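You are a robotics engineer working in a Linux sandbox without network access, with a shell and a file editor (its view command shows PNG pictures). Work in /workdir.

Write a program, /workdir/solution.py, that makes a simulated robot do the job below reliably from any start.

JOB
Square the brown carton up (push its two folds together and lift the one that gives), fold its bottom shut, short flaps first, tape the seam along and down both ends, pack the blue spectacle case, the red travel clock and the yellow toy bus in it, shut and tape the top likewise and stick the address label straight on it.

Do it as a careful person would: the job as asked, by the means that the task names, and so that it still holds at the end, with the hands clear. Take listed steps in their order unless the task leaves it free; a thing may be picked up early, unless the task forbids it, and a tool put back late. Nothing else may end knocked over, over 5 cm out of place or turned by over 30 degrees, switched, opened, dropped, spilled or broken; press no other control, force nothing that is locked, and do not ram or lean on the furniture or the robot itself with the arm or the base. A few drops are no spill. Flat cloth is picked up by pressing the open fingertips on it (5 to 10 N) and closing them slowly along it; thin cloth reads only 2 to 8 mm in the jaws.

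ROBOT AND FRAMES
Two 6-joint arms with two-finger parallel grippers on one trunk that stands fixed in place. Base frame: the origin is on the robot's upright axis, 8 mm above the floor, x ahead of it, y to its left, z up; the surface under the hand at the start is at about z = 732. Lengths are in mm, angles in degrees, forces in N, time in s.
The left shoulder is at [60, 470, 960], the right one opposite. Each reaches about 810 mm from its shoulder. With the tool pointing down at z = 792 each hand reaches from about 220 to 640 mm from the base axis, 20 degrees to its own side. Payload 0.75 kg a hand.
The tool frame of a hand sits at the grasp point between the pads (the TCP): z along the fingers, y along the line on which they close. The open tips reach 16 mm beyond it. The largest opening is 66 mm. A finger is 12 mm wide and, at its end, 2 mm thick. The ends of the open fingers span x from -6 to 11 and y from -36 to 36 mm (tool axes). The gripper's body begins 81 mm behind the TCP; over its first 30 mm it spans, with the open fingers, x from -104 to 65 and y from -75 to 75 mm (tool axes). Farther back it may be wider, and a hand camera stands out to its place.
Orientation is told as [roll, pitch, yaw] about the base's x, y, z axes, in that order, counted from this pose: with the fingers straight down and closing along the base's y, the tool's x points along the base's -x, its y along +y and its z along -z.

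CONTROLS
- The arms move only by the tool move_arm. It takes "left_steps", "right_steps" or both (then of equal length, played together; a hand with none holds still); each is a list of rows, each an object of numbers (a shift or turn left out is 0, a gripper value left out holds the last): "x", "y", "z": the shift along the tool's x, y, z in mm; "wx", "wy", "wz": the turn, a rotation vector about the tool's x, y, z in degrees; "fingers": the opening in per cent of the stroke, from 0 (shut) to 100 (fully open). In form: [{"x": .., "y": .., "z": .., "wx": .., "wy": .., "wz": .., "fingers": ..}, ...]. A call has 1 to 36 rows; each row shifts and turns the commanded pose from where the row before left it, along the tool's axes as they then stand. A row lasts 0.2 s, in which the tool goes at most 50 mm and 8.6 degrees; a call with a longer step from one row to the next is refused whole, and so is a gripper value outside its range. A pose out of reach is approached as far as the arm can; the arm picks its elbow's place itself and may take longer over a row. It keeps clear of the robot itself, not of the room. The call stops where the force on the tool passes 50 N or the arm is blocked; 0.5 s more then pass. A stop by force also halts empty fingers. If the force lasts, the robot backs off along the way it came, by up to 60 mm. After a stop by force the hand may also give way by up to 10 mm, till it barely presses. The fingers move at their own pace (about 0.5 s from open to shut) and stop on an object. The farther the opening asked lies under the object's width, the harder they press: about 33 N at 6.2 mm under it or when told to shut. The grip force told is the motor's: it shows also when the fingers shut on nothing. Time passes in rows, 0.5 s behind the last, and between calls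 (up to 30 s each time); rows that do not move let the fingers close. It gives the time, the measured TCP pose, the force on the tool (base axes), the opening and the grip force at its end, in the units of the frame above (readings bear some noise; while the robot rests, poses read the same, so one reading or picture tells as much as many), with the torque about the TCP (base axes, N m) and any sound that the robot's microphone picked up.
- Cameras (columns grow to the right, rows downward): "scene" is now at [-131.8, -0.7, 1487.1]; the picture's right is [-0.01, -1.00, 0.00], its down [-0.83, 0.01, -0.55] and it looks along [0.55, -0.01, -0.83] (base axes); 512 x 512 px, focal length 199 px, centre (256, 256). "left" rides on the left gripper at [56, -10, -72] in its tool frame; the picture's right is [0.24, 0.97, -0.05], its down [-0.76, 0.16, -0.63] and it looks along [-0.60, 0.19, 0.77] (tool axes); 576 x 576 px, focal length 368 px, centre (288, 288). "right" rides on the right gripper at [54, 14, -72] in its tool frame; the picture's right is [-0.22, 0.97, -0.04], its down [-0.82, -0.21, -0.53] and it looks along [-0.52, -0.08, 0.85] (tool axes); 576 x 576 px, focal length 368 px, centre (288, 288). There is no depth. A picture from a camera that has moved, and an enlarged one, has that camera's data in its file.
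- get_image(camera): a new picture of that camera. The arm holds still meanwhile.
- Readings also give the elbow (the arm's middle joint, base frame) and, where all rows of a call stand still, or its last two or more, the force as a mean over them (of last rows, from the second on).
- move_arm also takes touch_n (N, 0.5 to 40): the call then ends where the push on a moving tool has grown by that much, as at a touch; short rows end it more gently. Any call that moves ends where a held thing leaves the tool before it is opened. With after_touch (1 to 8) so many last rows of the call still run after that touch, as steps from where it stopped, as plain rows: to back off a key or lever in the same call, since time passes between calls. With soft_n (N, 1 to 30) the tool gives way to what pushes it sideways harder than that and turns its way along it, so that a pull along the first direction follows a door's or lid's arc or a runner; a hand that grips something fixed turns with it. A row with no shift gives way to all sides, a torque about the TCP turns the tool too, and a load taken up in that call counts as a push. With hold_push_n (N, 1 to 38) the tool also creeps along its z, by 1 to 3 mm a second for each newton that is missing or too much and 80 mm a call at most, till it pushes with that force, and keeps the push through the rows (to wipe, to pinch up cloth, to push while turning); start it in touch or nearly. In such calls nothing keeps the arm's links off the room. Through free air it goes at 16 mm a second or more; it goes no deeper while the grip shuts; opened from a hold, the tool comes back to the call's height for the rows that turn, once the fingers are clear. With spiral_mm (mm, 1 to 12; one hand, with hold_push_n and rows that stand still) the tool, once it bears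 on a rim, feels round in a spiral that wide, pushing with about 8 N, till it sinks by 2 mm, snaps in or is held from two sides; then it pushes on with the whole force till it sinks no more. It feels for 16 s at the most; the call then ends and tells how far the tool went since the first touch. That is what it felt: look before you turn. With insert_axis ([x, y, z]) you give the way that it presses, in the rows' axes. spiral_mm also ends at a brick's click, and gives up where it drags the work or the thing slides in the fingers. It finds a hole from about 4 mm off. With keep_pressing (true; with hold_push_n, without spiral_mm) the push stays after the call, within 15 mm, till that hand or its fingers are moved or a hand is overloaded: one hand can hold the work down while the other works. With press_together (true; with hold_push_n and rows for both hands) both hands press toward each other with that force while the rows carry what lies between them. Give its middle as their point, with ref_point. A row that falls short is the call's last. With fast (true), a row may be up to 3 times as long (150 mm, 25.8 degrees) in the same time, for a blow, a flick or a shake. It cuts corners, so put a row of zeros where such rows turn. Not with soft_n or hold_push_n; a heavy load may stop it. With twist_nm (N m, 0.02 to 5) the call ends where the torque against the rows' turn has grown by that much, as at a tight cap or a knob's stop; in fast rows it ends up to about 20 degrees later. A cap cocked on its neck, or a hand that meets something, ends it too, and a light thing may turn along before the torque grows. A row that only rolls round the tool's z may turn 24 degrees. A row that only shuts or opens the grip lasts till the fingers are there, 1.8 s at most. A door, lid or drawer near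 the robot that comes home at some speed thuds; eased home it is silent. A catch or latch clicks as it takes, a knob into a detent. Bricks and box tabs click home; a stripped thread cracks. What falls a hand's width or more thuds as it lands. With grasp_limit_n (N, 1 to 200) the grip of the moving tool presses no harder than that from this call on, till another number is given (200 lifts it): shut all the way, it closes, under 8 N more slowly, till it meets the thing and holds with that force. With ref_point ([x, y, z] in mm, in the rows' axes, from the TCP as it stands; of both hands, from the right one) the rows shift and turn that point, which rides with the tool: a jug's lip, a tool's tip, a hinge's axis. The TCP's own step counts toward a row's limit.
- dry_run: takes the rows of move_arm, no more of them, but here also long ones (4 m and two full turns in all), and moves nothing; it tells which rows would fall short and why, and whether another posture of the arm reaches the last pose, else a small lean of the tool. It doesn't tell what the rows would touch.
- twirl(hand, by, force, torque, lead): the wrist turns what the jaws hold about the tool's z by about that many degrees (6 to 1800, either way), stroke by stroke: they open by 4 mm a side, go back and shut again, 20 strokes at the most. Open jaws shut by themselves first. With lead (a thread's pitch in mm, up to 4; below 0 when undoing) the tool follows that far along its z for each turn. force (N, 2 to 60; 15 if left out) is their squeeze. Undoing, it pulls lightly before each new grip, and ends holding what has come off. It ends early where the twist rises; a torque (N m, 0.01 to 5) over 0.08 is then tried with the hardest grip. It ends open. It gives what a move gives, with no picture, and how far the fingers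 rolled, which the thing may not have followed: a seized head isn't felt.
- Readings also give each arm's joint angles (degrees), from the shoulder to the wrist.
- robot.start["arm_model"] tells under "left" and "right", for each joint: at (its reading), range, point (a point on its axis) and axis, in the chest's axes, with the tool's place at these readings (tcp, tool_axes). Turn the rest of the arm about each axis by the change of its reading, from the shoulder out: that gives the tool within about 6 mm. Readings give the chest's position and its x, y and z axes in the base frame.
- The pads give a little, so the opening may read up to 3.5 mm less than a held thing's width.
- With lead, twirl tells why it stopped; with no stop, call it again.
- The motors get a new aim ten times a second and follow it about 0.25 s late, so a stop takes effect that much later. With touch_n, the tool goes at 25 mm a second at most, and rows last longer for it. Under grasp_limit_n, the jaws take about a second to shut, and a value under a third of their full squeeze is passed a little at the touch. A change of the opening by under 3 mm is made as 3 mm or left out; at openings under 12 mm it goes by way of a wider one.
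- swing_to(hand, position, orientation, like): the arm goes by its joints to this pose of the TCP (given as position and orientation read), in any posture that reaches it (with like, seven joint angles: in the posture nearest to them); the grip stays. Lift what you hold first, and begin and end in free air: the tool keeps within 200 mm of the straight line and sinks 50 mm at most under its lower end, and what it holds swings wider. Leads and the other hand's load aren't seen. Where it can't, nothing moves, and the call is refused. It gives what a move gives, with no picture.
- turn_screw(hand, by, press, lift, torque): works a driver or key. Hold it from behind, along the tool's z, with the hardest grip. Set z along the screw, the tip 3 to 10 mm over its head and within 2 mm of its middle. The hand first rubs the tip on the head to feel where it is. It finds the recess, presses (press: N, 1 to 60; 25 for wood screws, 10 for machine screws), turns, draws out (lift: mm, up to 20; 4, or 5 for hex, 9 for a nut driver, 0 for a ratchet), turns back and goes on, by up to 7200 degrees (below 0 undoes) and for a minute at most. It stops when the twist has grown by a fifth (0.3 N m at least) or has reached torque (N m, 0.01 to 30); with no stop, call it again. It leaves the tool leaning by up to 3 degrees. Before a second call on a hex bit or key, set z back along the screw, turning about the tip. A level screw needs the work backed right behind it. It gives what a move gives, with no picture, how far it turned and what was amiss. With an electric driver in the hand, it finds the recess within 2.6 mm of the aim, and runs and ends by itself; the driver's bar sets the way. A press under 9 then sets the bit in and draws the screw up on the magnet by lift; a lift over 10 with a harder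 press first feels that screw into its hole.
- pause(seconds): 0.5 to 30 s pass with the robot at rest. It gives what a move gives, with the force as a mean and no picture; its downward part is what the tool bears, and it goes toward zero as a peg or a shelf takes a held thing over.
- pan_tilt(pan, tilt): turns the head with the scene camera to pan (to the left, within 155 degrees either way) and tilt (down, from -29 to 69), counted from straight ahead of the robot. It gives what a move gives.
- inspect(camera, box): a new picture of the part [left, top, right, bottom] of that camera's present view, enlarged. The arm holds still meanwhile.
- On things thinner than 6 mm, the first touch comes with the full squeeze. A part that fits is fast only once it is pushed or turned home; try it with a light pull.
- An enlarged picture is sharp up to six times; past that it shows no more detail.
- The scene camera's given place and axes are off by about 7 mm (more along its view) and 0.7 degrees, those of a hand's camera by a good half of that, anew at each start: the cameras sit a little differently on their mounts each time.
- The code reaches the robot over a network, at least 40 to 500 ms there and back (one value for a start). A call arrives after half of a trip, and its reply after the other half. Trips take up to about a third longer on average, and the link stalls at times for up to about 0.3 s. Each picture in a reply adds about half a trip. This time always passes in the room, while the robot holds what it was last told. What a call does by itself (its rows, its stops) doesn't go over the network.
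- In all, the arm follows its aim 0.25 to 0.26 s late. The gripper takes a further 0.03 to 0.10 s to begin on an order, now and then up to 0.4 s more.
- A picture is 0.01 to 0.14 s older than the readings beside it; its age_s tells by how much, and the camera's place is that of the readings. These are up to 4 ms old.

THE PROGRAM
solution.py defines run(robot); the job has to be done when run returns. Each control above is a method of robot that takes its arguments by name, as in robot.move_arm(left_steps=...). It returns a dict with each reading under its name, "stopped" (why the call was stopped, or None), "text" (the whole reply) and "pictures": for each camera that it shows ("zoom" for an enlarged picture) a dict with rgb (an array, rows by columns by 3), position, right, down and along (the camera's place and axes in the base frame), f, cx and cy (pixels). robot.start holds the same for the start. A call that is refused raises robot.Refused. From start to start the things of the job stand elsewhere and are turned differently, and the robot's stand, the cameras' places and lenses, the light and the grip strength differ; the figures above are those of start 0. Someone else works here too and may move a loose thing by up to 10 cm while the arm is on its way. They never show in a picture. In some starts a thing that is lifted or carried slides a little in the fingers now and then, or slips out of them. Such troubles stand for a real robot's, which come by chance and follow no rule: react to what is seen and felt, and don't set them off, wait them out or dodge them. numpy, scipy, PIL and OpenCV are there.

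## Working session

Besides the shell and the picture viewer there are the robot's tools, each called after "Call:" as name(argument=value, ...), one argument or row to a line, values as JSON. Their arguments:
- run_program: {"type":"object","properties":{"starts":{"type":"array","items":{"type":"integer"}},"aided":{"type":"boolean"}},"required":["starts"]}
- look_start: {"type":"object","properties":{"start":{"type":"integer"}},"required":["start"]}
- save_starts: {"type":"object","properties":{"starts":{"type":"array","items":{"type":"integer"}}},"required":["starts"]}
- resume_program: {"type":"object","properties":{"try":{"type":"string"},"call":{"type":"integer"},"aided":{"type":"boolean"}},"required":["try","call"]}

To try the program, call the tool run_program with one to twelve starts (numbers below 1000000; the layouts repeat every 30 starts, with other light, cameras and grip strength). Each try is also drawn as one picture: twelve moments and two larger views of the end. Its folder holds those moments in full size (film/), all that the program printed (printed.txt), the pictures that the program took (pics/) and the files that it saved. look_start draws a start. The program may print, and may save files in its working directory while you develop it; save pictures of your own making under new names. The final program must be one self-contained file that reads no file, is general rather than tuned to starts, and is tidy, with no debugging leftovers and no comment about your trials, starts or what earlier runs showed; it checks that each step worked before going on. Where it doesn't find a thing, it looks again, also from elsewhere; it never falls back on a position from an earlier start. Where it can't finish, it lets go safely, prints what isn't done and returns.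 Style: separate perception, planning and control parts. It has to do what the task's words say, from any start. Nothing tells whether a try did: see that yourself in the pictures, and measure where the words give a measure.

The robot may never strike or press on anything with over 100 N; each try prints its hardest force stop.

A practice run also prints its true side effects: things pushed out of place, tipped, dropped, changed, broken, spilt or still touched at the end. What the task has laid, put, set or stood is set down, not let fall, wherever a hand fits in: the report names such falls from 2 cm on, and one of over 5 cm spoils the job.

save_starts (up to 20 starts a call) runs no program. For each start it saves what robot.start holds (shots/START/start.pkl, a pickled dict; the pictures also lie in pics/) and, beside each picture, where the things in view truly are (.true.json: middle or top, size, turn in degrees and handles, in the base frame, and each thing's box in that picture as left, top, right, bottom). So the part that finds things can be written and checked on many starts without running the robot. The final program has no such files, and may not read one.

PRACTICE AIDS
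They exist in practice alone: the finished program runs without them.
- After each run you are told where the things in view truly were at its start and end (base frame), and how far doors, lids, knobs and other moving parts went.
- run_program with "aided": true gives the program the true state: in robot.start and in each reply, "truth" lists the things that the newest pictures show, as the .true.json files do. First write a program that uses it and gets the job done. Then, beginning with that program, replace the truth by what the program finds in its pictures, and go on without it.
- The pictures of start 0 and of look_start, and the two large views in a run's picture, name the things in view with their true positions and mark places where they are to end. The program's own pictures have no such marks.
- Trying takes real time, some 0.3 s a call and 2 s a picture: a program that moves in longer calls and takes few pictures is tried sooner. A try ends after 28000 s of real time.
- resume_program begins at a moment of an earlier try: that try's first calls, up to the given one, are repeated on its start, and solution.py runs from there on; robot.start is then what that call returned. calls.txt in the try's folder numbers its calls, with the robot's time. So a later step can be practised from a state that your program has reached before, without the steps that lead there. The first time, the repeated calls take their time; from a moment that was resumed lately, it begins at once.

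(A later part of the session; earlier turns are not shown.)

View /workdir/tmp/m.png

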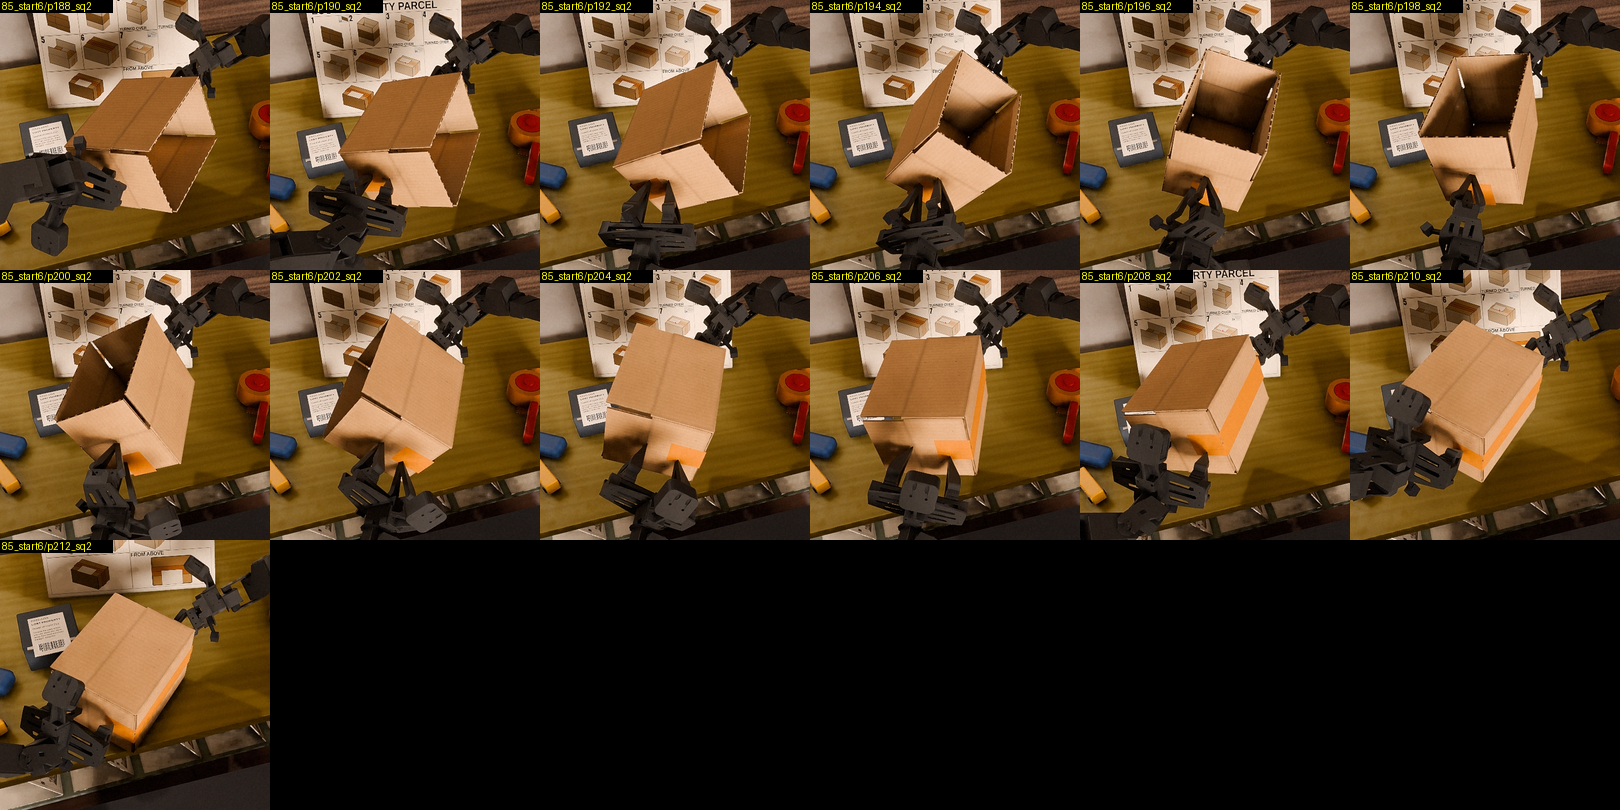

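```bash
cd /workdir && sed -n 1,98p src/b_robot.py && cat dev/w.sh && sed -n 1,40p dev/why.py 2>/dev/null
```

```text
# ======================================================================================
# The robot's model
# ======================================================================================

SIDES = {'left': 1.0, 'right': -1.0}
OTHER = {'left': 'right', 'right': 'left'}
TOOL_DOWN = np.diag([-1.0, 1.0, -1.0])
UPPER_ARM, FOREARM, HAND, CRANK = 305.9, 300.0, 199.7, 11.31
TIP = vec(3.2, 0, 16)                               # the middle of the fingertips, in tool axes
WIDEST = 66.0
IN_SIGHT = vec(-125, 10, 175)                       # a point amid the view of a hand's camera, in tool axes
JOINT_RANGE = np.array([[-175, 175], [-104, 70], [2, 166], [-175, 175], [-105, 126], [-175, 175]], float)
STIFFNESS = vec(90, 330, 160, 62, 90, 20)           # of the joints, N m per radian
SAG = vec(0, 0.135, 0.135, 0.8, 0.5, 0)             # degrees per N m of the arm's own weight
FRICTION = vec(0.28, 0, 0, 0.15, 0.13, 0.28)        # degrees by which a joint trails ...
LOAD_FRICTION = vec(0, 0.085, 0.11, 0, 0, 0)        # ... and the same per N m of weight
EYE = vec(-130, 0, 1490)                            # about where the head's camera is
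ROBOT_PLATE = Box(upright(0, 0, 0, 0), vec(-300, -700, 800), vec(172, 700, 835))
ARM_BASES = [Box(upright(60, 470 * sign, 835, 45), vec(-88, -88, 0), vec(88, 88, 80)) for sign in SIDES.values()]
HAND_BLOCKS = [((-22, -75, -113), (15, 75, -81)),   # in tool axes: rail, motor, bracket, camera
               ((-46, -30, -185), (25, 30, -105)),
               ((-125, -26, -160), (-40, 26, -91)),
               ((15, -18, -95), (65, 18, -66))]


def tool_axes(facing, lean, roll=0.0):
    """Tool axes with the fingers leaning from straight down toward a compass direction.

    With no roll the jaws close across that direction and the hand's bracket is on top."""
    return rot_z(facing) @ rot_y(-lean) @ TOOL_DOWN @ rot_z(roll)


def tip_pose(tip, axes):
    """The tool's pose that brings the middle of the fingertips to a point."""
    return Pose(np.asarray(tip, float) - axes @ TIP, axes)


def finger_hull(width, side, length):
    """The corners of one finger's last `length` mm, in tool axes."""
    corners = []
    for back in (0.0, length):
        for x in (-1.7 - 0.39 * back, 8.2 + 0.23 * back):
            for y in (0.1 * back, 1.7 + 0.41 * back):
                corners.append((x, side * (width / 2 + y), TIP[2] - back))
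    return np.array(corners)


def hand_solids(tool, width):
    """The convex pieces of a hand, each as its corners."""
    pieces = [finger_hull(width, side, 62) for side in (1, -1)]
    pieces += [box_corners((-26, side * width / 2, -81), (22, side * (width / 2 + 27), -46)) for side in (1, -1)]
    return [tool.at(piece) for piece in pieces + [box_corners(*block) for block in HAND_BLOCKS]]


def hand_boxes(tool):
    fingers = ((-22, -55, -81), (20, 55, TIP[2]))
    return [Box(tool, vec(*low), vec(*high)) for low, high in HAND_BLOCKS + [fingers]]


def edge_points(corners, spacing=22):
    """Points along the twelve edges of a solid whose corners are ordered as a box's."""
    points = [corners]
    for a, b in itertools.combinations(range(8), 2):
        if a ^ b in (1, 2, 4):
            points.append(np.linspace(corners[a], corners[b], int(norm(corners[b] - corners[a]) / spacing) + 2)[1:-1])
    return np.vstack(points)


TRUNK_SOLIDS = [edge_points(box.corners(), 30) for box in (ROBOT_PLATE, *ARM_BASES)]


@functools.lru_cache(maxsize=None)
def hand_points(width):
    """Points all over a hand, in tool axes."""
    return np.vstack([edge_points(piece) for piece in hand_solids(upright(0, 0, 0, 0), width)])


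def link_box(start, end, radius):
    along = unit(end - start)
    axes = rot_z(heading(along)) @ rot_y(heading((along[2], norm(along[:2]))))
    return Box(Pose(start, axes), vec(-radius, -radius, -radius), vec(radius, radius, norm(end - start) + 0.6 * radius))


class Load(namedtuple('Load', 'boxes weight centre contact')):
    """What a hand carries, in tool axes, and the point with which it pushes on things."""

    @classmethod
    def held_by(cls, tool, boxes, weight, contact=None):
        boxes = [box._replace(pose=tool.inverse() @ box.pose) for box in boxes]
        return cls(boxes, weight, boxes[0].corners().mean(0), TIP if contact is None else tool.local(contact))

    def placed(self, tool):
        return [box._replace(pose=tool @ box.pose) for box in self.boxes]


NO_LOAD = Load([], 0.0, TIP, TIP)
NO_PUSH = np.zeros(3)

#!/bin/bash
# w.sh STEPS starts... : why-histograms
cd /workdir/dev; st=$1; shift
for s in "$@"; do OMP_NUM_THREADS=1 python3 sim.py $st $s -v why.py 2>&1 | grep -a "^WHY\|^$s \|^Once\|Error" | cut -c1-250 > /tmp/o$s.txt & if (( $(jobs -r | wc -l) >= 2 )); then wait -n; fi; done; wait; for s in "$@"; do uniq /tmp/o$s.txt | sed 's/1\.0/1/g; s/, /,/g'; done
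# exec'd into lib by sim.py: histogram of the first failing slack line in choose_place
import collections
_least=least; WHY=collections.Counter()
def _where(g):
    while g.gi_yieldfrom is not None: g=g.gi_yieldfrom
    f=g.gi_frame; import linecache
    return linecache.getline(f.f_code.co_filename,f.f_lineno).strip()[6:70]+str(getattr(f.f_locals.get('plan'),'__name__',''))+str(f.f_locals.get('side',''))
def least(slacks):
    def slack(option):
        lowest=1.0; g=slacks(option)
        for value in g:
            lowest=min(lowest,float(value))
            if lowest<=0: WHY[_where(g)]+=1; break
        return lowest
    return slack
_cp=choose_place
def choose_place(scene,options,slacks):
    WHY.clear()
    try:
        r=_cp(scene,options,slacks); log('WHY ok',f0([*r[0].base.p[:2],r[0].base.yaw]),f1(list(slacks(r[0],scene.boxes(ITEMS))))); return r
    except Trouble:
        for k,v in WHY.most_common(12): log('WHY',v,k)
        raise
_pp=plan_pull
def plan_pull(*a):
    WHY.clear(); r=_pp(*a)
    if not r:
        for k,v in WHY.most_common(12): log('WHY pull',v,k)
    return r
```

```bash
cd /workdir && cat > tmp/ed2.py <<'EOF'
import sys; sys.path.insert(0,'/workdir/dev')
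from sub import *
between('j_', "SQUEEZE, SQUEEZE_LEANS", None, '''SQUEEZE, SQUEEZE_WIDTH, SQUEEZE_LEANS = 9.0, 44.0, (50, 44, 58, 38, 70)


class Squeeze(namedtuple('Squeeze', 'frame roll lean')):
    """The carton held by its end walls: the open left fingers roll it, the shut right ones are its pivot.

    The frame is level and midway between the hands. At a roll of 90 degrees either way, the left hand can
    lean from above. Its upper finger then bears alone, and the carton hangs upright from it."""

    def goal(self, side, force=0.0, off=0.0):
        sign = SIDES[side]
        axes, width = (tool_axes(0, self.lean, self.roll), SQUEEZE_WIDTH) if side == 'left' else (tool_axes(138, 67, 55), 0)
        spot = -sign * (END + 5 * abs(axes[0, 0]) + 1 + off) * EX + width / 2 * (UP - rot_y(90 - self.lean) @ UP)
        push = force * (sign * self.frame.R[:, 0] + 0.07 * UP)
        return Goal(tip_pose(self.frame.at(spot), self.frame.R @ axes), width, push)

    def raised(self, height):
        return self._replace(frame=self.frame.shifted(height * UP))

    def toward(self, other):
        """Holds in between, up to another one."""
        distance, angle = self.frame.gap(other.frame)
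        shares = np.linspace(0, 1, int(max(distance / 60, angle / 12, abs(other.roll - self.roll) / 12)) + 2)[1:]
        return [Squeeze(self.frame.toward(other.frame, share), *((1 - share) * vec(*self[1:]) + share * vec(*other[1:])))
                for share in shares]


def plan_squeeze(carton, boxes, rolls=(90, -90)):
    """How the hands take hold of the standing carton, or let go of it."""
    def slacks(hold):
        for side in SIDES:
            yield Room(side, boxes, hold.goal(side).width).slack([hold.goal(side), hold.goal(side, off=18)])

    frame = carton.tube @ upright(0, 0, 10 if carton.under else -10, carton.corner - 90)
    return best_of((Squeeze(frame, roll, lean) for lean in SQUEEZE_LEANS for roll in rolls), least(slacks))


def plan_carrying(carton, site, boxes):
    """The holds through which the hands take the carton to a site, and turn it over if it is to stand on its other end."""
    def way(ends, x, y, height, yaw):
        (first, last), level = ends, site.base.p[2] + height
        middle = [Squeeze(upright(x, y, level, yaw), hold.roll, 90) for hold in ends if over]
        keys = [first, first.raised(level - first.frame.p[2]), *middle, last.raised(level - last.frame.p[2]), last.raised(20)]
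        return [first] + [hold for a, b in zip(keys, keys[1:]) for hold in a.toward(b)] + [last]

    def slacks(holds):
        for side, room in rooms.items():
            yield room.slack([hold.goal(side) for hold in holds])
        points = holds[-1].frame.local(site.outline())
        for hold in holds[1:-1]:
            gap = rooms['left'].blocks.gaps(hold.frame.at(points @ rot_x(hold.roll - holds[-1].roll).T)).min()
            yield gap / 20 + (norm((hold.frame.p - holds[0].frame.p)[:2]) < 1)

    over = carton.under != site.under
    rooms = {'left': Room('left', boxes, SQUEEZE_WIDTH), 'right': Room('right', boxes, 0)}
    pairs = [(plan_squeeze(carton, boxes, [roll]), plan_squeeze(site, boxes, [-roll if over else roll])) for roll in (90, -90)]
    pairs.sort(key=lambda pair: -min(plan.slack for plan in pair))
    ends = [(first.option, last.option) for first, last in pairs if first and last]
    if not ends:
        return Choice(None, 0.0)
    if over:
        options = around(ends, (370, 330), (-110, -60, -160), (215, 250), (-24, -15))
    else:
        options = around(ends, [0], [0], (ends[0][0].frame.p[2] + 20 - site.base.p[2], 130, 190), [0])
    return best_of((way(*values) for values in options), least(slacks))


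''')
sub('q_', "            yield plan_squeeze(site._replace(corner=90.0), boxes, 0 if site.under else 180).slack\n", "            yield plan_squeeze(site._replace(corner=90.0), boxes).slack\n")
sub('q_', "plan_squeeze(site, boxes, 0).slack", "plan_squeeze(site, boxes).slack")
between('q_', "    def squeeze(", "        for height in range(15, -12, -5):", '''    def squeeze(self, holds, force=0.0, step=14, off=0.0):
        goals = {side: [hold.goal(side, force, off) for hold in holds] for side in SIDES}
        if not self.rig.move(step=step, turn=5, **goals):
            raise Mishap('the hands were stopped at the carton')

    def carry(self, site):
        """Take the standing carton between both hands and set it down on a site."""
        carton = self.scene.carton
        first, *between, last = plan_carrying(carton, site, self.scene.boxes()).needed
        self.travel_both({side: first.raised(40).goal(side, off=18) for side in SIDES})
        self.check_unmoved(self.find_carton(carton, shear=0).base, carton.base)
        for force, off, step in ((0, 18, 14), (0, 0, 6), (SQUEEZE, 0, 5)):
            self.squeeze([first], force, step, off)
        self.squeeze([first.raised(15)], SQUEEZE, step=5)
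        self.squeeze(between, SQUEEZE)
''')
EOF
python3 tmp/ed2.py && python3 build.py : && cat > dev/t.py <<'EOF'
from cp import *
for s in (0,3,6,11,21,22,26):
    j=load_job(f'084_start{s}','tape_bottom'); sc=j.scene; c=sc.carton
    print(s,f0([*c.base.p[:2],c.base.yaw]),[(r,round(p.slack,2),p.option and p.option.lean) for b in (sc.boxes(),sc.boxes(ITEMS)) for r in (90,-90) for p in [plan_squeeze(c,b,[r])]],
      [(r,round(p.slack,2),p.option and p.option.lean) for r in (90,-90) for p in [plan_squeeze(Carton.standing(c.base,90.),sc.boxes(ITEMS),[r])]], round(plan_carrying(c,Carton.standing(c.base,90.),sc.boxes(ITEMS)).slack,2))
EOF
cd dev && OMP_NUM_THREADS=1 python3 t.py
```

```text
0 [375, -89, -36] [(90, 1.0, 50), (-90, 1.0, 50), (90, 1.0, 50), (-90, 1.0, 50)] [(90, 0.0, None), (-90, 0.0, None)] 0.0
3 [384, -94, -50] [(90, 1.0, 58), (-90, 1.0, 58), (90, 1.0, 58), (-90, 1.0, 58)] [(90, 0.69, 50), (-90, 0.96, 50)] 0.0
6 [431, -117, -36] [(90, 1.0, 50), (-90, 1.0, 58), (90, 1.0, 50), (-90, 1.0, 58)] [(90, 1.0, 44), (-90, 1.0, 50)] 0.0
11 [373, -112, -47] [(90, 0.84, 50), (-90, 0.8, 50), (90, 0.84, 50), (-90, 0.8, 50)] [(90, 0.14, 38), (-90, 0.26, 44)] 0.0
21 [348, -122, -42] [(90, 1.0, 50), (-90, 1.0, 50), (90, 1.0, 50), (-90, 1.0, 50)] [(90, 0.27, 38), (-90, 0.0, None)] 0.0
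22 [380, -71, -43] [(90, 0.98, 50), (-90, 0.94, 50), (90, 0.98, 50), (-90, 0.94, 50)] [(90, 0.65, 38), (-90, 0.41, 44)] 0.0
26 [365, -97, -30] [(90, 1.0, 50), (-90, 1.0, 50), (90, 1.0, 50), (-90, 1.0, 50)] [(90, 0.0, None), (-90, 0.0, None)] 0.0
```

```bash
cd /workdir/dev && cat > t.py <<'EOF'
from cp import *
j=load_job('084_start0','tape_bottom'); sc=j.scene; c=sc.carton
room=Room('left',[ROBOT_PLATE,*ARM_BASES],44); K=room.arm
print('middle')
for x,y,h,yaw in [(370,-110,215,-24),(370,-110,250,-24),(370,-60,250,-24),(370,-160,250,-24),(370,-110,250,-40),(330,-110,250,-15)]:
    out=[]
    for roll in (-180,-135,-90,-45,0,45,90,135,180):
        g=Squeeze(upright(x,y,sc.table+h,yaw),roll,90).goal('left'); q=K.inverse(g.pose); out.append((round(q[5]),round(K.margin(q)),round(room.gaps(q).min())))
    print(x,y,h,yaw,f0(q[:5]),out)
print('ends')
for x,y,yaw in [(375,-89,-36),(395,-90,-44),(350,-150,-44)]:
  for h in (110,64):
    for lean in (38,50,70):
      out=[]
      for roll in (-90,0,90,180):
        g=Squeeze(upright(x,y,sc.table+h,yaw),roll,lean).goal('left'); q=K.inverse(g.pose); out.append((round(q[5]),round(K.margin(q)),round(room.gaps(q).min())))
      print(x,y,yaw,h,lean,f0(q[:5]),out)
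EOF
OMP_NUM_THREADS=1 python3 t.py
```

```text
middle
370 -110 215 -24 [88, 39, 96, -109, 72] [(-42, 54, -17), (-87, 54, 2), (-132, 43, 36), (-177, -2, 50), (137, 38, 50), (92, 54, 50), (47, 54, 36), (2, 54, 2), (-42, 54, -17)]
370 -110 250 -24 [88, 35, 96, -107, 71] [(-47, 55, 18), (-91, 55, 37), (-137, 38, 71), (178, -3, 85), (133, 42, 85), (87, 55, 85), (43, 55, 71), (-2, 55, 37), (-47, 55, 18)]
370 -60 250 -24 [88, 28, 109, -109, 73] [(-40, 53, 18), (-85, 53, 37), (-130, 45, 71), (-176, -1, 85), (139, 36, 85), (94, 54, 85), (49, 53, 71), (4, 53, 37), (-40, 53, 18)]
370 -160 250 -24 [89, 42, 81, -105, 69] [(-54, 55, 18), (-99, 56, 37), (-144, 31, 71), (170, 5, 85), (125, 50, 85), (80, 56, 85), (35, 55, 71), (-10, 55, 37), (-54, 55, 18)]
370 -110 250 -40 [81, 25, 115, -132, 61] [(-29, 43, 18), (-74, 43, 45), (-119, 43, 72), (-165, 10, 90), (150, 25, 86), (105, 44, 85), (60, 44, 71), (16, 44, 37), (-29, 43, 18)]
330 -110 250 -15 [95, 42, 81, -95, 82] [(-57, 44, 18), (-101, 44, 37), (-146, 29, 71), (168, 7, 85), (123, 44, 85), (77, 44, 85), (32, 44, 71), (-12, 44, 37), (-57, 44, 18)]
ends
375 -89 -36 110 38 [76, 25, 104, -51, 31] [(169, 6, 43), (79, 23, 42), (-11, 23, 40), (-99, 23, 20)]
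375 -89 -36 110 50 [79, 27, 110, -87, 31] [(-154, 21, 16), (115, 23, 18), (25, 23, 16), (-63, 23, -17)]
375 -89 -36 110 70 [82, 35, 115, -120, 51] [(-118, 43, -16), (151, 24, -5), (61, 43, -16), (-28, 43, -13)]
375 -89 -36 64 38 [76, 31, 105, -62, 27] [(-179, -4, -1), (90, 19, 6), (0, 19, -1), (-87, 19, -13)]
375 -89 -36 64 50 [79, 33, 110, -98, 32] [(-141, 23, -13), (128, 23, -10), (37, 23, -16), (-50, 24, -15)]
375 -89 -36 64 70 [82, 43, 113, -124, 54] [(-112, 46, -17), (157, 18, -14), (67, 46, -17), (-22, 46, -17)]
395 -90 -44 110 38 [69, 23, 107, -47, 21] [(153, 13, 59), (63, 13, 61), (-26, 13, 54), (-114, 13, 20)]
395 -90 -44 110 50 [71, 24, 114, -105, 21] [(-148, 12, 39), (120, 13, 46), (31, 13, 33), (-56, 13, -7)]
395 -90 -44 110 70 [73, 33, 120, -141, 47] [(-108, 33, 25), (161, 14, 34), (71, 34, 16), (-18, 34, -13)]
395 -90 -44 64 38 [69, 29, 108, -65, 17] [(170, 5, 33), (80, 9, 37), (-10, 9, 25), (-96, 9, -12)]
395 -90 -44 64 50 [71, 31, 114, -120, 24] [(-131, 15, 20), (138, 15, 28), (48, 15, 11), (-39, 16, -15)]
395 -90 -44 64 70 [73, 41, 118, -145, 52] [(-103, 30, -5), (166, 9, -5), (76, 31, -15), (-13, 30, -16)]
350 -150 -44 110 38 [77, 30, 95, -44, 29] [(156, 19, 38), (66, 22, 41), (-24, 22, 35), (-112, 21, 20)]
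350 -150 -44 110 50 [79, 31, 103, -85, 26] [(-163, 12, 16), (106, 18, 17), (16, 18, 16), (-72, 18, -17)]
350 -150 -44 110 70 [82, 38, 108, -126, 45] [(-119, 37, -16), (150, 25, -10), (60, 37, -16), (-29, 37, -14)]
350 -150 -44 64 38 [77, 35, 96, -54, 25] [(166, 9, -1), (76, 17, 0), (-14, 17, -1), (-102, 17, -13)]
350 -150 -44 64 50 [79, 37, 103, -97, 27] [(-149, 18, -16), (120, 18, -10), (30, 18, -16), (-58, 19, -15)]
350 -150 -44 64 70 [82, 45, 106, -130, 49] [(-113, 40, -17), (156, 19, -16), (66, 40, -17), (-23, 41, -17)]
```

```bash
cd /workdir && cat > tmp/ed3.py <<'EOF'
import sys; sys.path.insert(0,'/workdir/dev')
from sub import *
sub('j_', "SQUEEZE, SQUEEZE_WIDTH, SQUEEZE_LEANS = 9.0, 44.0, (50, 44, 58, 38, 70)", "SQUEEZE, SQUEEZE_WIDTH = 9.0, 44.0\nSQUEEZE_LEANS, SQUEEZE_ROLLS = (50, 44, 58, 38, 70, 32), (270, 90)")
sub('j_', "At a roll of 90 degrees either way, the left hand can", "With one finger above the other, the left hand can")
sub('j_', "rolls=(90, -90)):", "rolls=SQUEEZE_ROLLS):")
sub('j_', "plan_squeeze(site, boxes, [-roll if over else roll])) for roll in (90, -90)]", "plan_squeeze(site, boxes, [360 - roll if over else roll]))\n             for roll in SQUEEZE_ROLLS]")
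sub('j_', "(370, 330), (-110, -60, -160), (215, 250), (-24, -15))", "(380, 340), (-110, -60, -160), (250, 280), (-30, -15))")
EOF
python3 tmp/ed3.py && python3 build.py : && cat > dev/t.py <<'EOF'
from cp import *
for s in (0,3,6,11,21,22,26):
    j=load_job(f'084_start{s}','tape_bottom'); sc=j.scene; c=sc.carton
    print(s,f0([*c.base.p[:2],c.base.yaw]),[(r,round(p.slack,2),p.option and p.option.lean) for b in (sc.boxes(),) for r in (270,90) for p in [plan_squeeze(c,b,[r])]],
      [(r,round(p.slack,2),p.option and p.option.lean) for r in (90,270) for p in [plan_squeeze(Carton.standing(c.base,90.),sc.boxes(ITEMS),[r])]], round(plan_carrying(c,Carton.standing(c.base,90.),sc.boxes(ITEMS)).slack,2))
    if s==11:
        import collections; W=collections.Counter()
        for b in sites(sc.table):
            site=Carton.standing(b,90.)
            def g():
                yield plan_squeeze(site,sc.boxes(ITEMS)).slack
                yield from filling_slacks(sc,site,sc.boxes(ITEMS))
            v=[]
            for x in g():
                v.append(round(float(x),2))
                if x<=0: break
            W[len(v) if v[-1]<=0 else 'ok']+=1
            if v[-1]>0 and min(v)>0.1: print('  ',f0([*b.p[:2],b.yaw]),v)
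        print(W)
EOF
cd dev && OMP_NUM_THREADS=1 python3 t.py | cut -c1-200 | head -40
```

```text
0 [375, -89, -36] [(270, 1.0, 50), (90, 1.0, 50)] [(90, 0.52, 32), (270, 0.73, 32)] 0.0
3 [384, -94, -50] [(270, 1.0, 58), (90, 1.0, 58)] [(90, 0.69, 50), (270, 0.96, 50)] 0.0
6 [431, -117, -36] [(270, 1.0, 58), (90, 1.0, 50)] [(90, 1.0, 44), (270, 1.0, 50)] 0.0
11 [373, -112, -47] [(270, 0.8, 50), (90, 0.84, 50)] [(90, 1.0, 32), (270, 1.0, 32)] 0.0
   [365, -110, -44] [0.99, 0.46, 0.21, 0.39, 0.88, 1.0, 0.46, 0.21, 0.39, 0.83, 2.15, 3.53, 1.0, 1.0]
   [365, -90, -49] [0.71, 0.39, 0.46, 0.26, 1.38, 1.0, 0.39, 0.46, 0.26, 0.77, 1.67, 3.53, 1.0, 1.0]
   [365, -110, -49] [0.89, 0.47, 0.18, 0.65, 1.05, 1.0, 0.47, 0.18, 0.65, 0.85, 1.91, 3.01, 1.0, 1.0]
   [365, -70, -44] [0.98, 0.31, 0.32, 0.18, 1.57, 1.0, 0.31, 0.32, 0.18, 0.39, 1.68, 3.42, 1.0, 1.0]
   [365, -110, -39] [0.78, 0.47, 0.27, 0.15, 0.65, 1.0, 0.47, 0.27, 0.15, 0.98, 2.44, 3.05, 1.0, 1.0]
   [350, -110, -44] [0.49, 0.16, 0.76, 0.62, 0.91, 1.0, 0.16, 0.76, 0.62, 0.81, 2.13, 3.36, 1.0, 1.0]
   [380, -110, -54] [0.8, 0.79, 0.25, 0.69, 0.86, 1.0, 0.79, 0.25, 0.69, 0.6, 1.79, 1.81, 1.0, 1.0]
   [350, -110, -49] [0.94, 0.17, 0.81, 0.88, 1.09, 1.0, 0.17, 0.81, 0.88, 0.81, 1.88, 3.39, 1.0, 1.0]
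   [365, -90, -54] [1.0, 0.42, 0.39, 0.52, 1.5, 1.0, 0.42, 0.39, 0.52, 0.3, 1.5, 2.93, 1.0, 1.0]
   [365, -110, -54] [0.9, 0.49, 0.67, 0.92, 0.91, 1.0, 0.49, 0.67, 0.92, 0.51, 1.73, 2.34, 1.0, 1.0]
   [365, -50, -49] [0.43, 0.25, 0.67, 0.37, 2.42, 1.0, 0.25, 0.67, 0.37, 0.4, 1.24, 3.85, 1.0, 1.0]
   [365, -70, -54] [1.0, 0.35, 0.23, 0.13, 1.79, 1.0, 0.35, 0.23, 0.13, 0.12, 1.28, 3.44, 1.0, 1.0]
   [350, -130, -49] [0.99, 0.25, 1.32, 1.28, 0.35, 1.0, 0.25, 1.32, 1.28, 0.84, 2.13, 2.83, 1.0, 1.0]
   [365, -130, -54] [0.77, 0.57, 1.39, 1.21, 0.14, 1.0, 0.57, 1.39, 1.21, 0.74, 1.98, 1.6, 1.0, 1.0]
   [350, -90, -54] [0.45, 0.13, 1.0, 0.75, 1.25, 1.0, 0.13, 1.0, 0.75, 0.21, 1.45, 3.33, 1.0, 1.0]
   [350, -110, -54] [0.63, 0.2, 1.15, 1.15, 0.9, 1.0, 0.2, 1.15, 1.15, 0.43, 1.68, 2.78, 1.0, 1.0]
   [350, -130, -54] [0.78, 0.27, 1.81, 1.42, 0.54, 1.0, 0.27, 1.81, 1.42, 0.66, 1.93, 2.13, 1.0, 1.0]
   [395, -110, -59] [0.49, 1.13, 0.31, 0.73, 0.57, 1.0, 1.13, 0.31, 0.73, 0.21, 1.8, 0.27, 1.0, 1.0]
   [380, -110, -59] [0.48, 0.84, 0.75, 0.91, 0.96, 1.0, 0.84, 0.75, 0.91, 0.12, 1.71, 1.15, 1.0, 1.0]
   [365, -130, -59] [0.6, 0.61, 1.61, 1.3, 0.3, 1.0, 0.61, 1.61, 1.3, 0.27, 1.87, 0.96, 1.0, 1.0]
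   [350, -130, -59] [0.69, 0.32, 2.26, 1.58, 0.68, 1.0, 0.32, 2.26, 1.58, 0.19, 1.8, 1.2, 1.0, 1.0]
   [355, -90, -44] [0.91, 0.19, 0.3, 0.17, 1.43, 1.0, 0.19, 0.3, 0.17, 0.85, 1.9, 3.35, 1.0, 1.0]
Counter({1: 417, 3: 225, 5: 115, 2: 75, 10: 72, 'ok': 33, 6: 8})
21 [348, -122, -42] [(270, 1.0, 50), (90, 1.0, 50)] [(90, 0.62, 32), (270, 1.0, 32)] 0.0
22 [380, -71, -43] [(270, 0.94, 50), (90, 0.98, 50)] [(90, 1.0, 32), (270, 1.0, 32)] 0.0
26 [365, -97, -30] [(270, 1.0, 50), (90, 1.0, 50)] [(90, 0.0, None), (270, 0.0, None)] 0.0
```

```bash
cd /workdir/dev && cat > t.py <<'EOF'
from cp import *
j=load_job(f'084_start6','tape_bottom'); sc=j.scene; c=sc.carton; boxes=sc.boxes(ITEMS); site=Carton.standing(c.base,90.)
first=plan_squeeze(c,boxes,[270]).option; last=plan_squeeze(site,boxes,[90]).option
level=sc.table+250
middle=[Squeeze(upright(380,-110,level,-30),h.roll,90) for h in (first,last)]
keys=[first, first.raised(level - first.frame.p[2]), *middle, last.raised(level - last.frame.p[2]), last.raised(20)]
holds=[first] + [hold for a, b in zip(keys, keys[1:]) for hold in a.toward(b)] + [last]
rooms = {'left': Room('left', boxes, 44), 'right': Room('right', boxes, 0)}
points = holds[-1].frame.local(site.outline())
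for h in holds:
    o=[]
    for s,r in rooms.items():
        q=r.arm.inverse(h.goal(s).pose); o+=[round(r.arm.margin(q)),round(r.gaps(q).min())]
    print(f0(h.frame.p),round(h.roll),round(h.lean),o,round(rooms['left'].blocks.gaps(h.frame.at(points @ rot_x(h.roll - holds[-1].roll).T)).min()))
EOF
OMP_NUM_THREADS=1 python3 t.py; head -20 lib.py
```

```text
[431, -117, 843] 270 58 [21, 43, 43, 109] 87
[431, -117, 889] 270 58 [19, 74, 49, 148] 88
[431, -117, 936] 270 58 [6, 111, 47, 180] 89
[431, -117, 982] 270 58 [0, 152, 45, 217] 109
[380, -110, 982] 270 90 [45, 72, 40, 236] 90
[380, -110, 982] 259 90 [56, 69, 40, 236] 90
[380, -110, 982] 248 90 [57, 68, 40, 236] 97
[380, -110, 982] 236 90 [57, 55, 40, 236] 103
[380, -110, 982] 225 90 [57, 38, 40, 236] 100
[380, -110, 982] 214 90 [57, 26, 40, 236] 94
[380, -110, 982] 202 90 [58, 19, 40, 236] 89
[380, -110, 982] 191 90 [58, 16, 40, 236] 90
[380, -110, 982] 180 90 [58, 19, 40, 236] 98
[380, -110, 982] 169 90 [58, 16, 40, 236] 113
[380, -110, 982] 158 90 [58, 19, 40, 236] 127
[380, -110, 982] 146 90 [58, 26, 40, 236] 129
[380, -110, 982] 135 90 [57, 38, 40, 236] 124
[380, -110, 982] 124 90 [57, 54, 40, 236] 118
[380, -110, 982] 112 90 [57, 68, 40, 236] 114
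[380, -110, 982] 101 90 [57, 69, 40, 236] 114
[380, -110, 982] 90 90 [57, 72, 40, 236] 118
[431, -117, 982] 90 44 [35, 178, 42, 221] 146
[431, -117, 927] 90 44 [28, 125, 45, 179] 108
[431, -117, 872] 90 44 [22, 76, 46, 137] 90
[431, -117, 816] 90 44 [18, 40, 33, 85] 93
[431, -117, 796] 90 44 [17, 28, 27, 67] 91
"""exec the src modules into the importing namespace"""
import glob, sys, pickle, json, os
_src=''.join(open(f).read() for f in sorted(glob.glob('/workdir/src/[a-y]_*.py')))
open('/workdir/tmp/_all.py','w').write(_src)
exec(compile(_src,'/workdir/tmp/_all.py','exec'))
from PIL import Image
np.set_printoptions(precision=2,suppress=True,linewidth=200)
def R_from_rpy(rpy): return Rotation.from_euler('xyz', rpy, degrees=True).as_matrix() @ TOOL_DOWN
def six(q7): return np.array(q7, float)[[0, 1, 3, 4, 5, 6]]
def f1(v): return np.round(np.asarray(v, float), 1).tolist()
def montage(ims,cols,path='/workdir/tmp/m.png'):
    h=max(i.shape[0] for i in ims); w=max(i.shape[1] for i in ims); rows=-(-len(ims)//cols)
    m=np.zeros((rows*h,cols*w,3),np.uint8)
    for k,i in enumerate(ims):
        if i.ndim==2: i=np.dstack([i]*3)
        m[k//cols*h:k//cols*h+i.shape[0],k%cols*w:k%cols*w+i.shape[1]]=i
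    Image.fromarray(m).save(path)
def load_pic(path,errors=None):
    d=pickle.load(open(path[:-4]+'.pkl','rb')); p=Picture(np.array(Image.open(path[:-4]+'.png')),Pose(*d['cam']),d['f'],d['c'])
    if errors is not None: p=p.corrected(errors)
```

```bash
cd /workdir && cat > tmp/ed4.py <<'EOF'
import sys; sys.path.insert(0,'/workdir/dev')
from sub import *
between('j_', "        (first, last), level = ends", "    def slacks(holds):", '''        (first, last), level = ends, site.base.p[2] + height
        lifted = [hold.raised(level - hold.frame.p[2])._replace(lean=80 if over else hold.lean) for hold in ends]
        middle = [Squeeze(upright(x, y, level, yaw), hold.roll, 90) for hold in ends if over]
        keys = [first, first.raised(20), lifted[0], *middle, lifted[1], last.raised(20)]
        return [first] + [hold for a, b in zip(keys, keys[1:]) for hold in a.toward(b)] + [last]

''')
sub('q_', "        self.squeeze([first.raised(15)], SQUEEZE, step=5)\n        self.squeeze(between, SQUEEZE)", "        self.squeeze(between[:1], SQUEEZE, step=5)\n        self.squeeze(between[1:], SQUEEZE)")
EOF
python3 tmp/ed4.py && python3 build.py : && cat > dev/t.py <<'EOF'
from cp import *
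for s in (0,3,6,11,21,22,26):
    j=load_job(f'084_start{s}','tape_bottom'); sc=j.scene; c=sc.carton
    p=plan_carrying(c,Carton.standing(c.base,90.),sc.boxes(ITEMS))
    print(s,f0([*c.base.p[:2],c.base.yaw]),round(p.slack,2),p and [tuple(p.option[k][1:]) for k in (0,-1)])
EOF
cd dev && OMP_NUM_THREADS=1 python3 t.py | cut -c1-200 | head -40; cat ../build.py
```

```text
0 [375, -89, -36] 1.0 [(270, 50), (90, 32)]
3 [384, -94, -50] 0.78 [(90, 58), (270, 50)]
6 [431, -117, -36] 1.0 [(270, 58), (90, 44)]
11 [373, -112, -47] 0.74 [(270, 50), (90, 32)]
21 [348, -122, -42] 0.56 [(270, 50), (90, 32)]
22 [380, -71, -43] 0.86 [(270, 50), (90, 32)]
26 [365, -97, -30] 0.0 Choice(option=None, slack=0.0)
"""build.py final | build.py step,step,... [RUN CHECKPOINT] [extra.py]"""
import sys,glob,zlib,base64,re
a=sys.argv[1:]; extra=''.join(open(x).read() for x in a if x.endswith('.py')); a=[x for x in a if not x.endswith('.py')]
s=''.join(open(f).read() for f in sorted(glob.glob('/workdir/src/[a-y]_*.py')))
if a[0]!='final':
    st=''
    if len(a)>1:
        d=glob.glob(f'/workdir/runs/{a[1]}')[0]; st=base64.b64encode(zlib.compress(open(f'{d}/cp_{a[2]}.pkl','rb').read())).decode()
        print(d,re.findall(f'== {a[2]} done (#\\d+)',open(d+'/log.txt').read()))
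    s+=open('/workdir/src/z_dev.py').read()+extra+f'\nSTATE={st!r}\n'
    if ':' in a[0]:
        lo,hi=a[0].split(':'); s+=f'_N=[n for n,_ in Job.STEPS]\nDEV_STEPS=_N[_N.index({lo!r}) if {lo!r} else 0:_N.index({hi!r})+1 if {hi!r} else None]\n'
    else: s+=f'DEV_STEPS={a[0].split(",")!r}\n'
open('/workdir/solution.py','w').write(s.rstrip()+'\n'); compile(s,'solution.py','exec')
```

```bash
cd /workdir && python3 - <<'EOF'
s=open('build.py').read()
old=s[s.index("    st=''\n"):s.index("    s+=open('/workdir/src/z_dev.py')")]
new='''    st=[]
    for g,cp in zip(a[1::2],a[2::2]):
        for d in sorted(glob.glob(f'/workdir/runs/{g}')):
            st.append(base64.b64encode(zlib.compress(open(f'{d}/cp_{cp}.pkl','rb').read())).decode())
            print(d,re.findall(f'== {cp} done (#\\\\d+)',open(d+'/log.txt').read()))
'''
open('build.py','w').write(s.replace(old,new))
s=open('src/z_dev.py').read()
old=s[s.index("        u=_U(io.BytesIO"):s.index("        for a in job.arms.values(): a.__dict__")]
new='''        loaded=[]
        for st in STATE:
            u=_U(io.BytesIO(zlib.decompress(base64.b64decode(st)))); u.spy=spy; loaded.append(u.load())
        spy.n,d=min(loaded,key=lambda x:sum(np.abs(x[1]['arms'][h].q_read-job.arms[h].q_read).sum()+np.abs(x[1]['arms'][h].force-job.arms[h].force).sum()*.01 for h in SIDES)); job.__dict__.update(d); log('resumed at',spy.n)
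'''
open('src/z_dev.py','w').write(s.replace(old,new))
EOF
cat > tmp/x_flip.py <<'EOF'
_sq=Folding.squeeze
def _sq2(s,holds,*a,**k):
    if len(holds)<4: return _sq(s,holds,*a,**k)
    n=len(holds); cuts=[0,2,5,n//2,n-5,n-2,n]
    for i,j in zip(cuts,cuts[1:]):
        _sq(s,holds[i:j],*a,**k); h=holds[j-1]; log('hold',f0(h.frame.p),round(h.frame.yaw),round(h.roll),round(h.lean)); s.rig.view(h.frame.p,260)
Folding.squeeze=_sq2
EOF
python3 build.py turn_over 084_start6 tape_bottom 084_start21 tape_bottom 084_start3 tape_bottom tmp/x_flip.py
```

```text
/workdir/runs/084_start6 ['#177']
/workdir/runs/084_start21 ['#240']
/workdir/runs/084_start3 ['#239']
```

Call:
resume_program(
  try="084_start6",
  call=177,
  aided=true,
)

```text
start 6: the program ran to its end; ended at 558 s after 31 calls; force stops 0; side effects: none; picture: runs/086_start6/film.png
truly, at the start (base frame, mm): brown carton middle [453.0, -69.0, 736.0], turned -77.0 degrees; blue spectacle case middle [570.0, 219.0, 751.0], turned 59.0 degrees; brown carton inside top [409.0, -79.0, 807.0], turned -77.0 degrees; red travel clock middle [398.0, 332.0, 747.0], turned -32.0 degrees; yellow toy bus middle [454.0, 198.0, 753.0], turned -152.0 degrees; address label middle [596.0, 51.0, 809.0], turned -87.0 degrees; brown carton left bottom flap middle [364.0, -53.0, 742.0], turned to 0.0 degrees (shut 90.0, open 0.0); brown carton front bottom flap middle [368.0, -88.0, 736.0], turned to 0.0 degrees (shut 90.0, open 0.0); brown carton left wall middle [445.0, -35.0, 742.0], turned to 2.0 degrees (shut 90.0, open 0.0); brown carton back bottom flap middle [399.0, -225.0, 744.0], turned to 0.0 degrees (shut 90.0, open 0.0); brown carton back wall middle [483.0, -206.0, 744.0], turned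 to 178.0 degrees (shut 90.0, open 0.0); brown carton left top flap middle [525.0, -17.0, 742.0], turned to 0.0 degrees (shut 90.0, open 0.0); brown carton front top flap middle [537.0, -50.0, 736.0], turned to 0.0 degrees (shut 90.0, open 0.0); brown carton back top flap middle [568.0, -187.0, 744.0], turned to 0.0 degrees (shut 90.0, open 0.0); label feeder middle [622.0, 53.0, 771.0], turned -87.0 degrees
truly, at the end (base frame, mm): brown carton middle [478.0, -47.0, 786.0], turned -49.0 degrees; blue spectacle case middle [570.0, 219.0, 751.0], turned 59.0 degrees; red travel clock middle [398.0, 332.0, 747.0], turned -32.0 degrees; yellow toy bus middle [454.0, 198.0, 753.0], turned -152.0 degrees; address label middle [596.0, 51.0, 809.0], turned -87.0 degrees
truly, parts that move: brown carton left bottom flap turns from 90 (shut) to 0 (open) degrees: 0 at the start, 0 to 90 on the way, 89.9 at the end; brown carton front bottom flap turns from 90 (shut) to 0 (open) degrees: 0 at the start, 0 to 90.3 on the way, 90.2 at the end; brown carton left wall turns from 90 (shut) to 0 (open) degrees: 2 at the start, 2 to 88.3 on the way, 88.2 at the end; brown carton back bottom flap turns from 90 (shut) to 0 (open) degrees: 0 at the start, 0 to 90.3 on the way, 90.2 at the end; brown carton back wall turns from 90 (shut) to 0 (open) degrees: 178 at the start, 91.7 to 178 on the way, 91.8 at the end; brown carton left top flap turns from 90 (shut) to 0 (open) degrees: 0 at the start, -1 to 0 on the way, -1 at the end; brown carton front top flap turns from 90 (shut) to 0 (open) degrees: 0 at the start, 0 to 1.5 on the way, 1.4 at the end; brown carton back top flap turns from 90 (shut) to 0 (open) degrees: 0 at the start, 0 to 0.2 on the way, 0.2 at the end
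```

Call:
resume_program(
  try="084_start21",
  call=240,
  aided=true,
)

```text
start 21: the program ran to its end; ended at 657 s after 33 calls; force stops 0; side effects: none; picture: runs/087_start21/film.png
truly, at the start (base frame, mm): brown carton middle [355.0, -214.0, 750.0], turned -102.0 degrees; blue spectacle case middle [334.0, 212.0, 767.0], turned 177.0 degrees; brown carton inside top [311.0, -204.0, 821.0], turned -102.0 degrees; red travel clock middle [407.0, 109.0, 762.0], turned 96.0 degrees; yellow toy bus middle [313.0, -32.0, 770.0], turned -117.0 degrees; address label middle [508.0, -74.0, 823.0], turned -108.0 degrees; label feeder middle [533.0, -81.0, 785.0], turned -108.0 degrees; brown carton back top flap middle [409.0, -369.0, 759.0], turned to 0.0 degrees (shut 90.0, open 0.0); brown carton back wall middle [325.0, -350.0, 759.0], turned to 178.0 degrees (shut 90.0, open 0.0); brown carton left bottom flap middle [282.0, -162.0, 756.0], turned to 0.0 degrees (shut 90.0, open 0.0); brown carton front top flap middle [439.0, -232.0, 750.0], turned to 0.0 degrees (shut 90.0, open 0.0); brown carton left top flap middle [443.0, -197.0, 756.0], turned to 0.0 degrees (shut 90.0, open 0.0); brown carton left wall middle [362.0, -179.0, 756.0], turned to 2.0 degrees (shut 90.0, open 0.0); brown carton back bottom flap middle [241.0, -332.0, 759.0], turned to 0.0 degrees (shut 90.0, open 0.0); brown carton front bottom flap middle [270.0, -195.0, 750.0], turned to 0.0 degrees (shut 90.0, open 0.0); parcel leaflet middle [585.0, -498.0, 881.0], turned -103.0 degrees
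truly, at the end (base frame, mm): brown carton middle [397.0, -74.0, 800.0], turned -52.0 degrees; blue spectacle case middle [334.0, 212.0, 767.0], turned 177.0 degrees; brown carton inside top [340.0, -118.0, 756.0], turned -52.0 degrees; red travel clock middle [407.0, 109.0, 762.0], turned 96.0 degrees; yellow toy bus middle [453.0, 227.0, 770.0], turned -97.0 degrees; address label middle [508.0, -73.0, 823.0], turned -108.0 degrees; red tape gun middle [258.0, -588.0, 777.0], turned 9.0 degrees; brown carton right top flap middle [408.0, -204.0, 883.0], turned to 0.3 degrees (shut 90.0, open 0.0); brown carton back top flap middle [287.0, -166.0, 887.0], turned to 0.3 degrees (shut 90.0, open 0.0); parcel leaflet middle [585.0, -498.0, 881.0], turned -103.0 degrees
truly, parts that move: brown carton back top flap turns from 90 (shut) to 0 (open) degrees: 0 at the start, -0.6 to 1.6 on the way, 0.3 at the end; brown carton back wall turns from 90 (shut) to 0 (open) degrees: 178 at the start, 45 to 178 on the way, 92.2 at the end; brown carton left bottom flap turns from 90 (shut) to 0 (open) degrees: 0 at the start, 0 to 161 on the way, 89.9 at the end; brown carton front top flap turns from 90 (shut) to 0 (open) degrees: 0 at the start, -0.1 to 2.4 on the way, 1.2 at the end; brown carton left top flap turns from 90 (shut) to 0 (open) degrees: 0 at the start, 0 to 0 on the way, -0 at the end; brown carton left wall turns from 90 (shut) to 0 (open) degrees: 2 at the start, 2 to 135 on the way, 87.8 at the end; brown carton back bottom flap turns from 90 (shut) to 0 (open) degrees: 0 at the start, -16.2 to 90.4 on the way, 90.3 at the end; brown carton front bottom flap turns from 90 (shut) to 0 (open) degrees: 0 at the start, 0 to 90.3 on the way, 90.2 at the end
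```

```bash
cd /workdir && for r in 086_start6 087_start21; do bash dev/s.sh $r | grep -a "view\|hold\|carton\|site\|PRINT" | cut -c1-110 ; done
```

```text
#178 t=477 view  [386,-171,855] -36 90
  carton q=0.46 len=1280 [386,-173,853] yaw -36.4 corner 87.5 [90,90,90,90]
site [425,-90,-44]
#182 t=503 view [386,-171,855] -36 90
  carton q=0.46 len=1069 [384,-172,853] yaw -36.7 corner 87.5 [90,90,90,90]
hold [431,-117,982] -39 270 80
#188 t=514 view sq2<carry [388,-169,1013] -37 99
hold [380,-110,982] -30 248 90
#190 t=518 view sq2<carry [354,-156,1036] -29 122
hold [380,-110,982] -30 169 90
#192 t=523 view sq2<carry [398,-79,1047] -34 160
hold [380,-110,982] -30 90 90
#194 t=529 view sq2<carry [412,-57,959] -33 81
hold [425,-90,927] -44 90 70
#196 t=532 view sq2<carry [470,-48,904] -48 81
hold [425,-90,816] -44 90 50
#198 t=536 view sq2<carry [472,-50,792] -48 81
#208 t=558 view  [478,-47,786] -49 90
  carton q=0.32 len=3321 [375,-149,786] yaw -49.1 corner 92.1 [0,2,2,-1]
#242 t=576 view [301,-173,869] -42 90
  carton q=0.43 len=1296 [297,-172,868] yaw -42.2 corner 86.9 [90,90,90,90]
site [350,-130,-49]
#246 t=606 view [301,-173,869] -42 90
  carton q=0.40 len=1091 [297,-172,868] yaw -42.2 corner 86.9 [90,90,90,90]
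hold [348,-122,997] -45 270 80
#252 t=616 view sq2<carry [299,-174,1017] -44 91
hold [380,-110,997] -30 259 90
#254 t=619 view sq2<carry [350,-171,1029] -29 103
hold [380,-110,997] -30 180 90
#256 t=624 view sq2<carry [392,-103,1069] -34 176
hold [380,-110,997] -30 90 90
#258 t=630 view sq2<carry [416,-57,983] -34 89
hold [350,-130,942] -49 90 66
#260 t=633 view sq2<carry [402,-90,948] -51 92
hold [350,-130,831] -49 90 38
#262 t=636 view sq2<carry [401,-91,836] -51 92
#273 t=657 view  [397,-74,800] -52 90
  carton q=0.33 len=3403 [284,-167,801] yaw -51.7 corner 91.8 [0,1,2,0]
```

```bash
cd /workdir && python3 - <<'EOF'
import sys; sys.path.insert(0,'/workdir/dev')
from sub import *
sub('q_', '''        if not self.look_over(self.scene.carton, shapes=self.scene.carton.tumbled()).under:
            self.bring_to_site([Carton.standing(base, 90.0) for base in sites(self.scene.table)], filling_slacks)
''','''        carton = self.look_over(self.scene.carton, shapes=self.scene.carton.tumbled())
        if not carton.under:
            turned = carton._replace(corner=180 - carton.corner, flaps=np.zeros(4), under=90.0)
            self.bring_to_site([turned._replace(base=base) for base in sites(self.scene.table)], filling_slacks)
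''')
EOF
bash dev/s.sh 084_start9 shut_bottom | cut -c1-150 | head -34; ls runs/084_start9/p*is_gone*.png | tail -3
```

```text
## 084_start9
== shut_bottom done #236 t=510
#237 t=510 view look<look_for   
fits [np.float64(0.99),None,None,None]
found tape gun ([305,-642,775],-60,np.float64(0.99))
#239 t=522 view is_gone<straddle    
there 0.19 14
#240 straddle R [264,-622,763] sf[1,-1,2] F[0,0,1] w54
#241 grasp R [266,-622,763] sf[-1,-1,3] F[0,0,1] w0
#242 release R [266,-622,763] sf[-1,-1,3] F[0,0,1] w0
#243 release R [266,-622,762] sf[-1,-1,3] F[1,-1,0] w66
PRINT Once more,since the right hand has missed or lost what it was to hold.
#245 t=538 view look<look_for   
fits [np.float64(1.0),None,None,None]
found tape gun ([310,-649,775],-60,np.float64(1.0))
#247 t=546 view is_gone<straddle    
there 0 0
#248 straddle R [268,-630,764] sf[2,-2,2] F[-2,0,1] w54
#249 grasp R [269,-630,763] sf[1,-2,2] F[-1,0,2] w0
#250 release R [269,-630,763] sf[1,-2,2] F[-2,1,1] w0
#251 release R [270,-630,763] sf[1,-2,2] F[-1,0,1] w66
PRINT Once more,since the right hand has missed or lost what it was to hold.
#253 t=562 view look<look_for   
fits [np.float64(1.0),None,None,None]
found tape gun ([305,-666,775],-36,np.float64(1.0))
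#255 t=571 view is_gone<straddle    
there 0.42 547
#256 straddle R [260,-659,760] sf[-1,1,1] F[2,0,2] w54
#257 grasp R [259,-660,760] sf[0,1,2] F[0,0,0] w0
#258 release R [259,-660,760] sf[0,1,2] F[0,-1,1] w0
#259 release R [257,-658,758] sf[2,-1,3] F[-1,0,0] w66
PRINT Once more,since the right hand has missed or lost what it was to hold.
#261 t=587 view look<look_for   
fits [np.float64(1.0),None,None,None]
runs/084_start9/p313_is_gone.png
runs/084_start9/p321_is_gone.png
runs/084_start9/p329_is_gone.png
```

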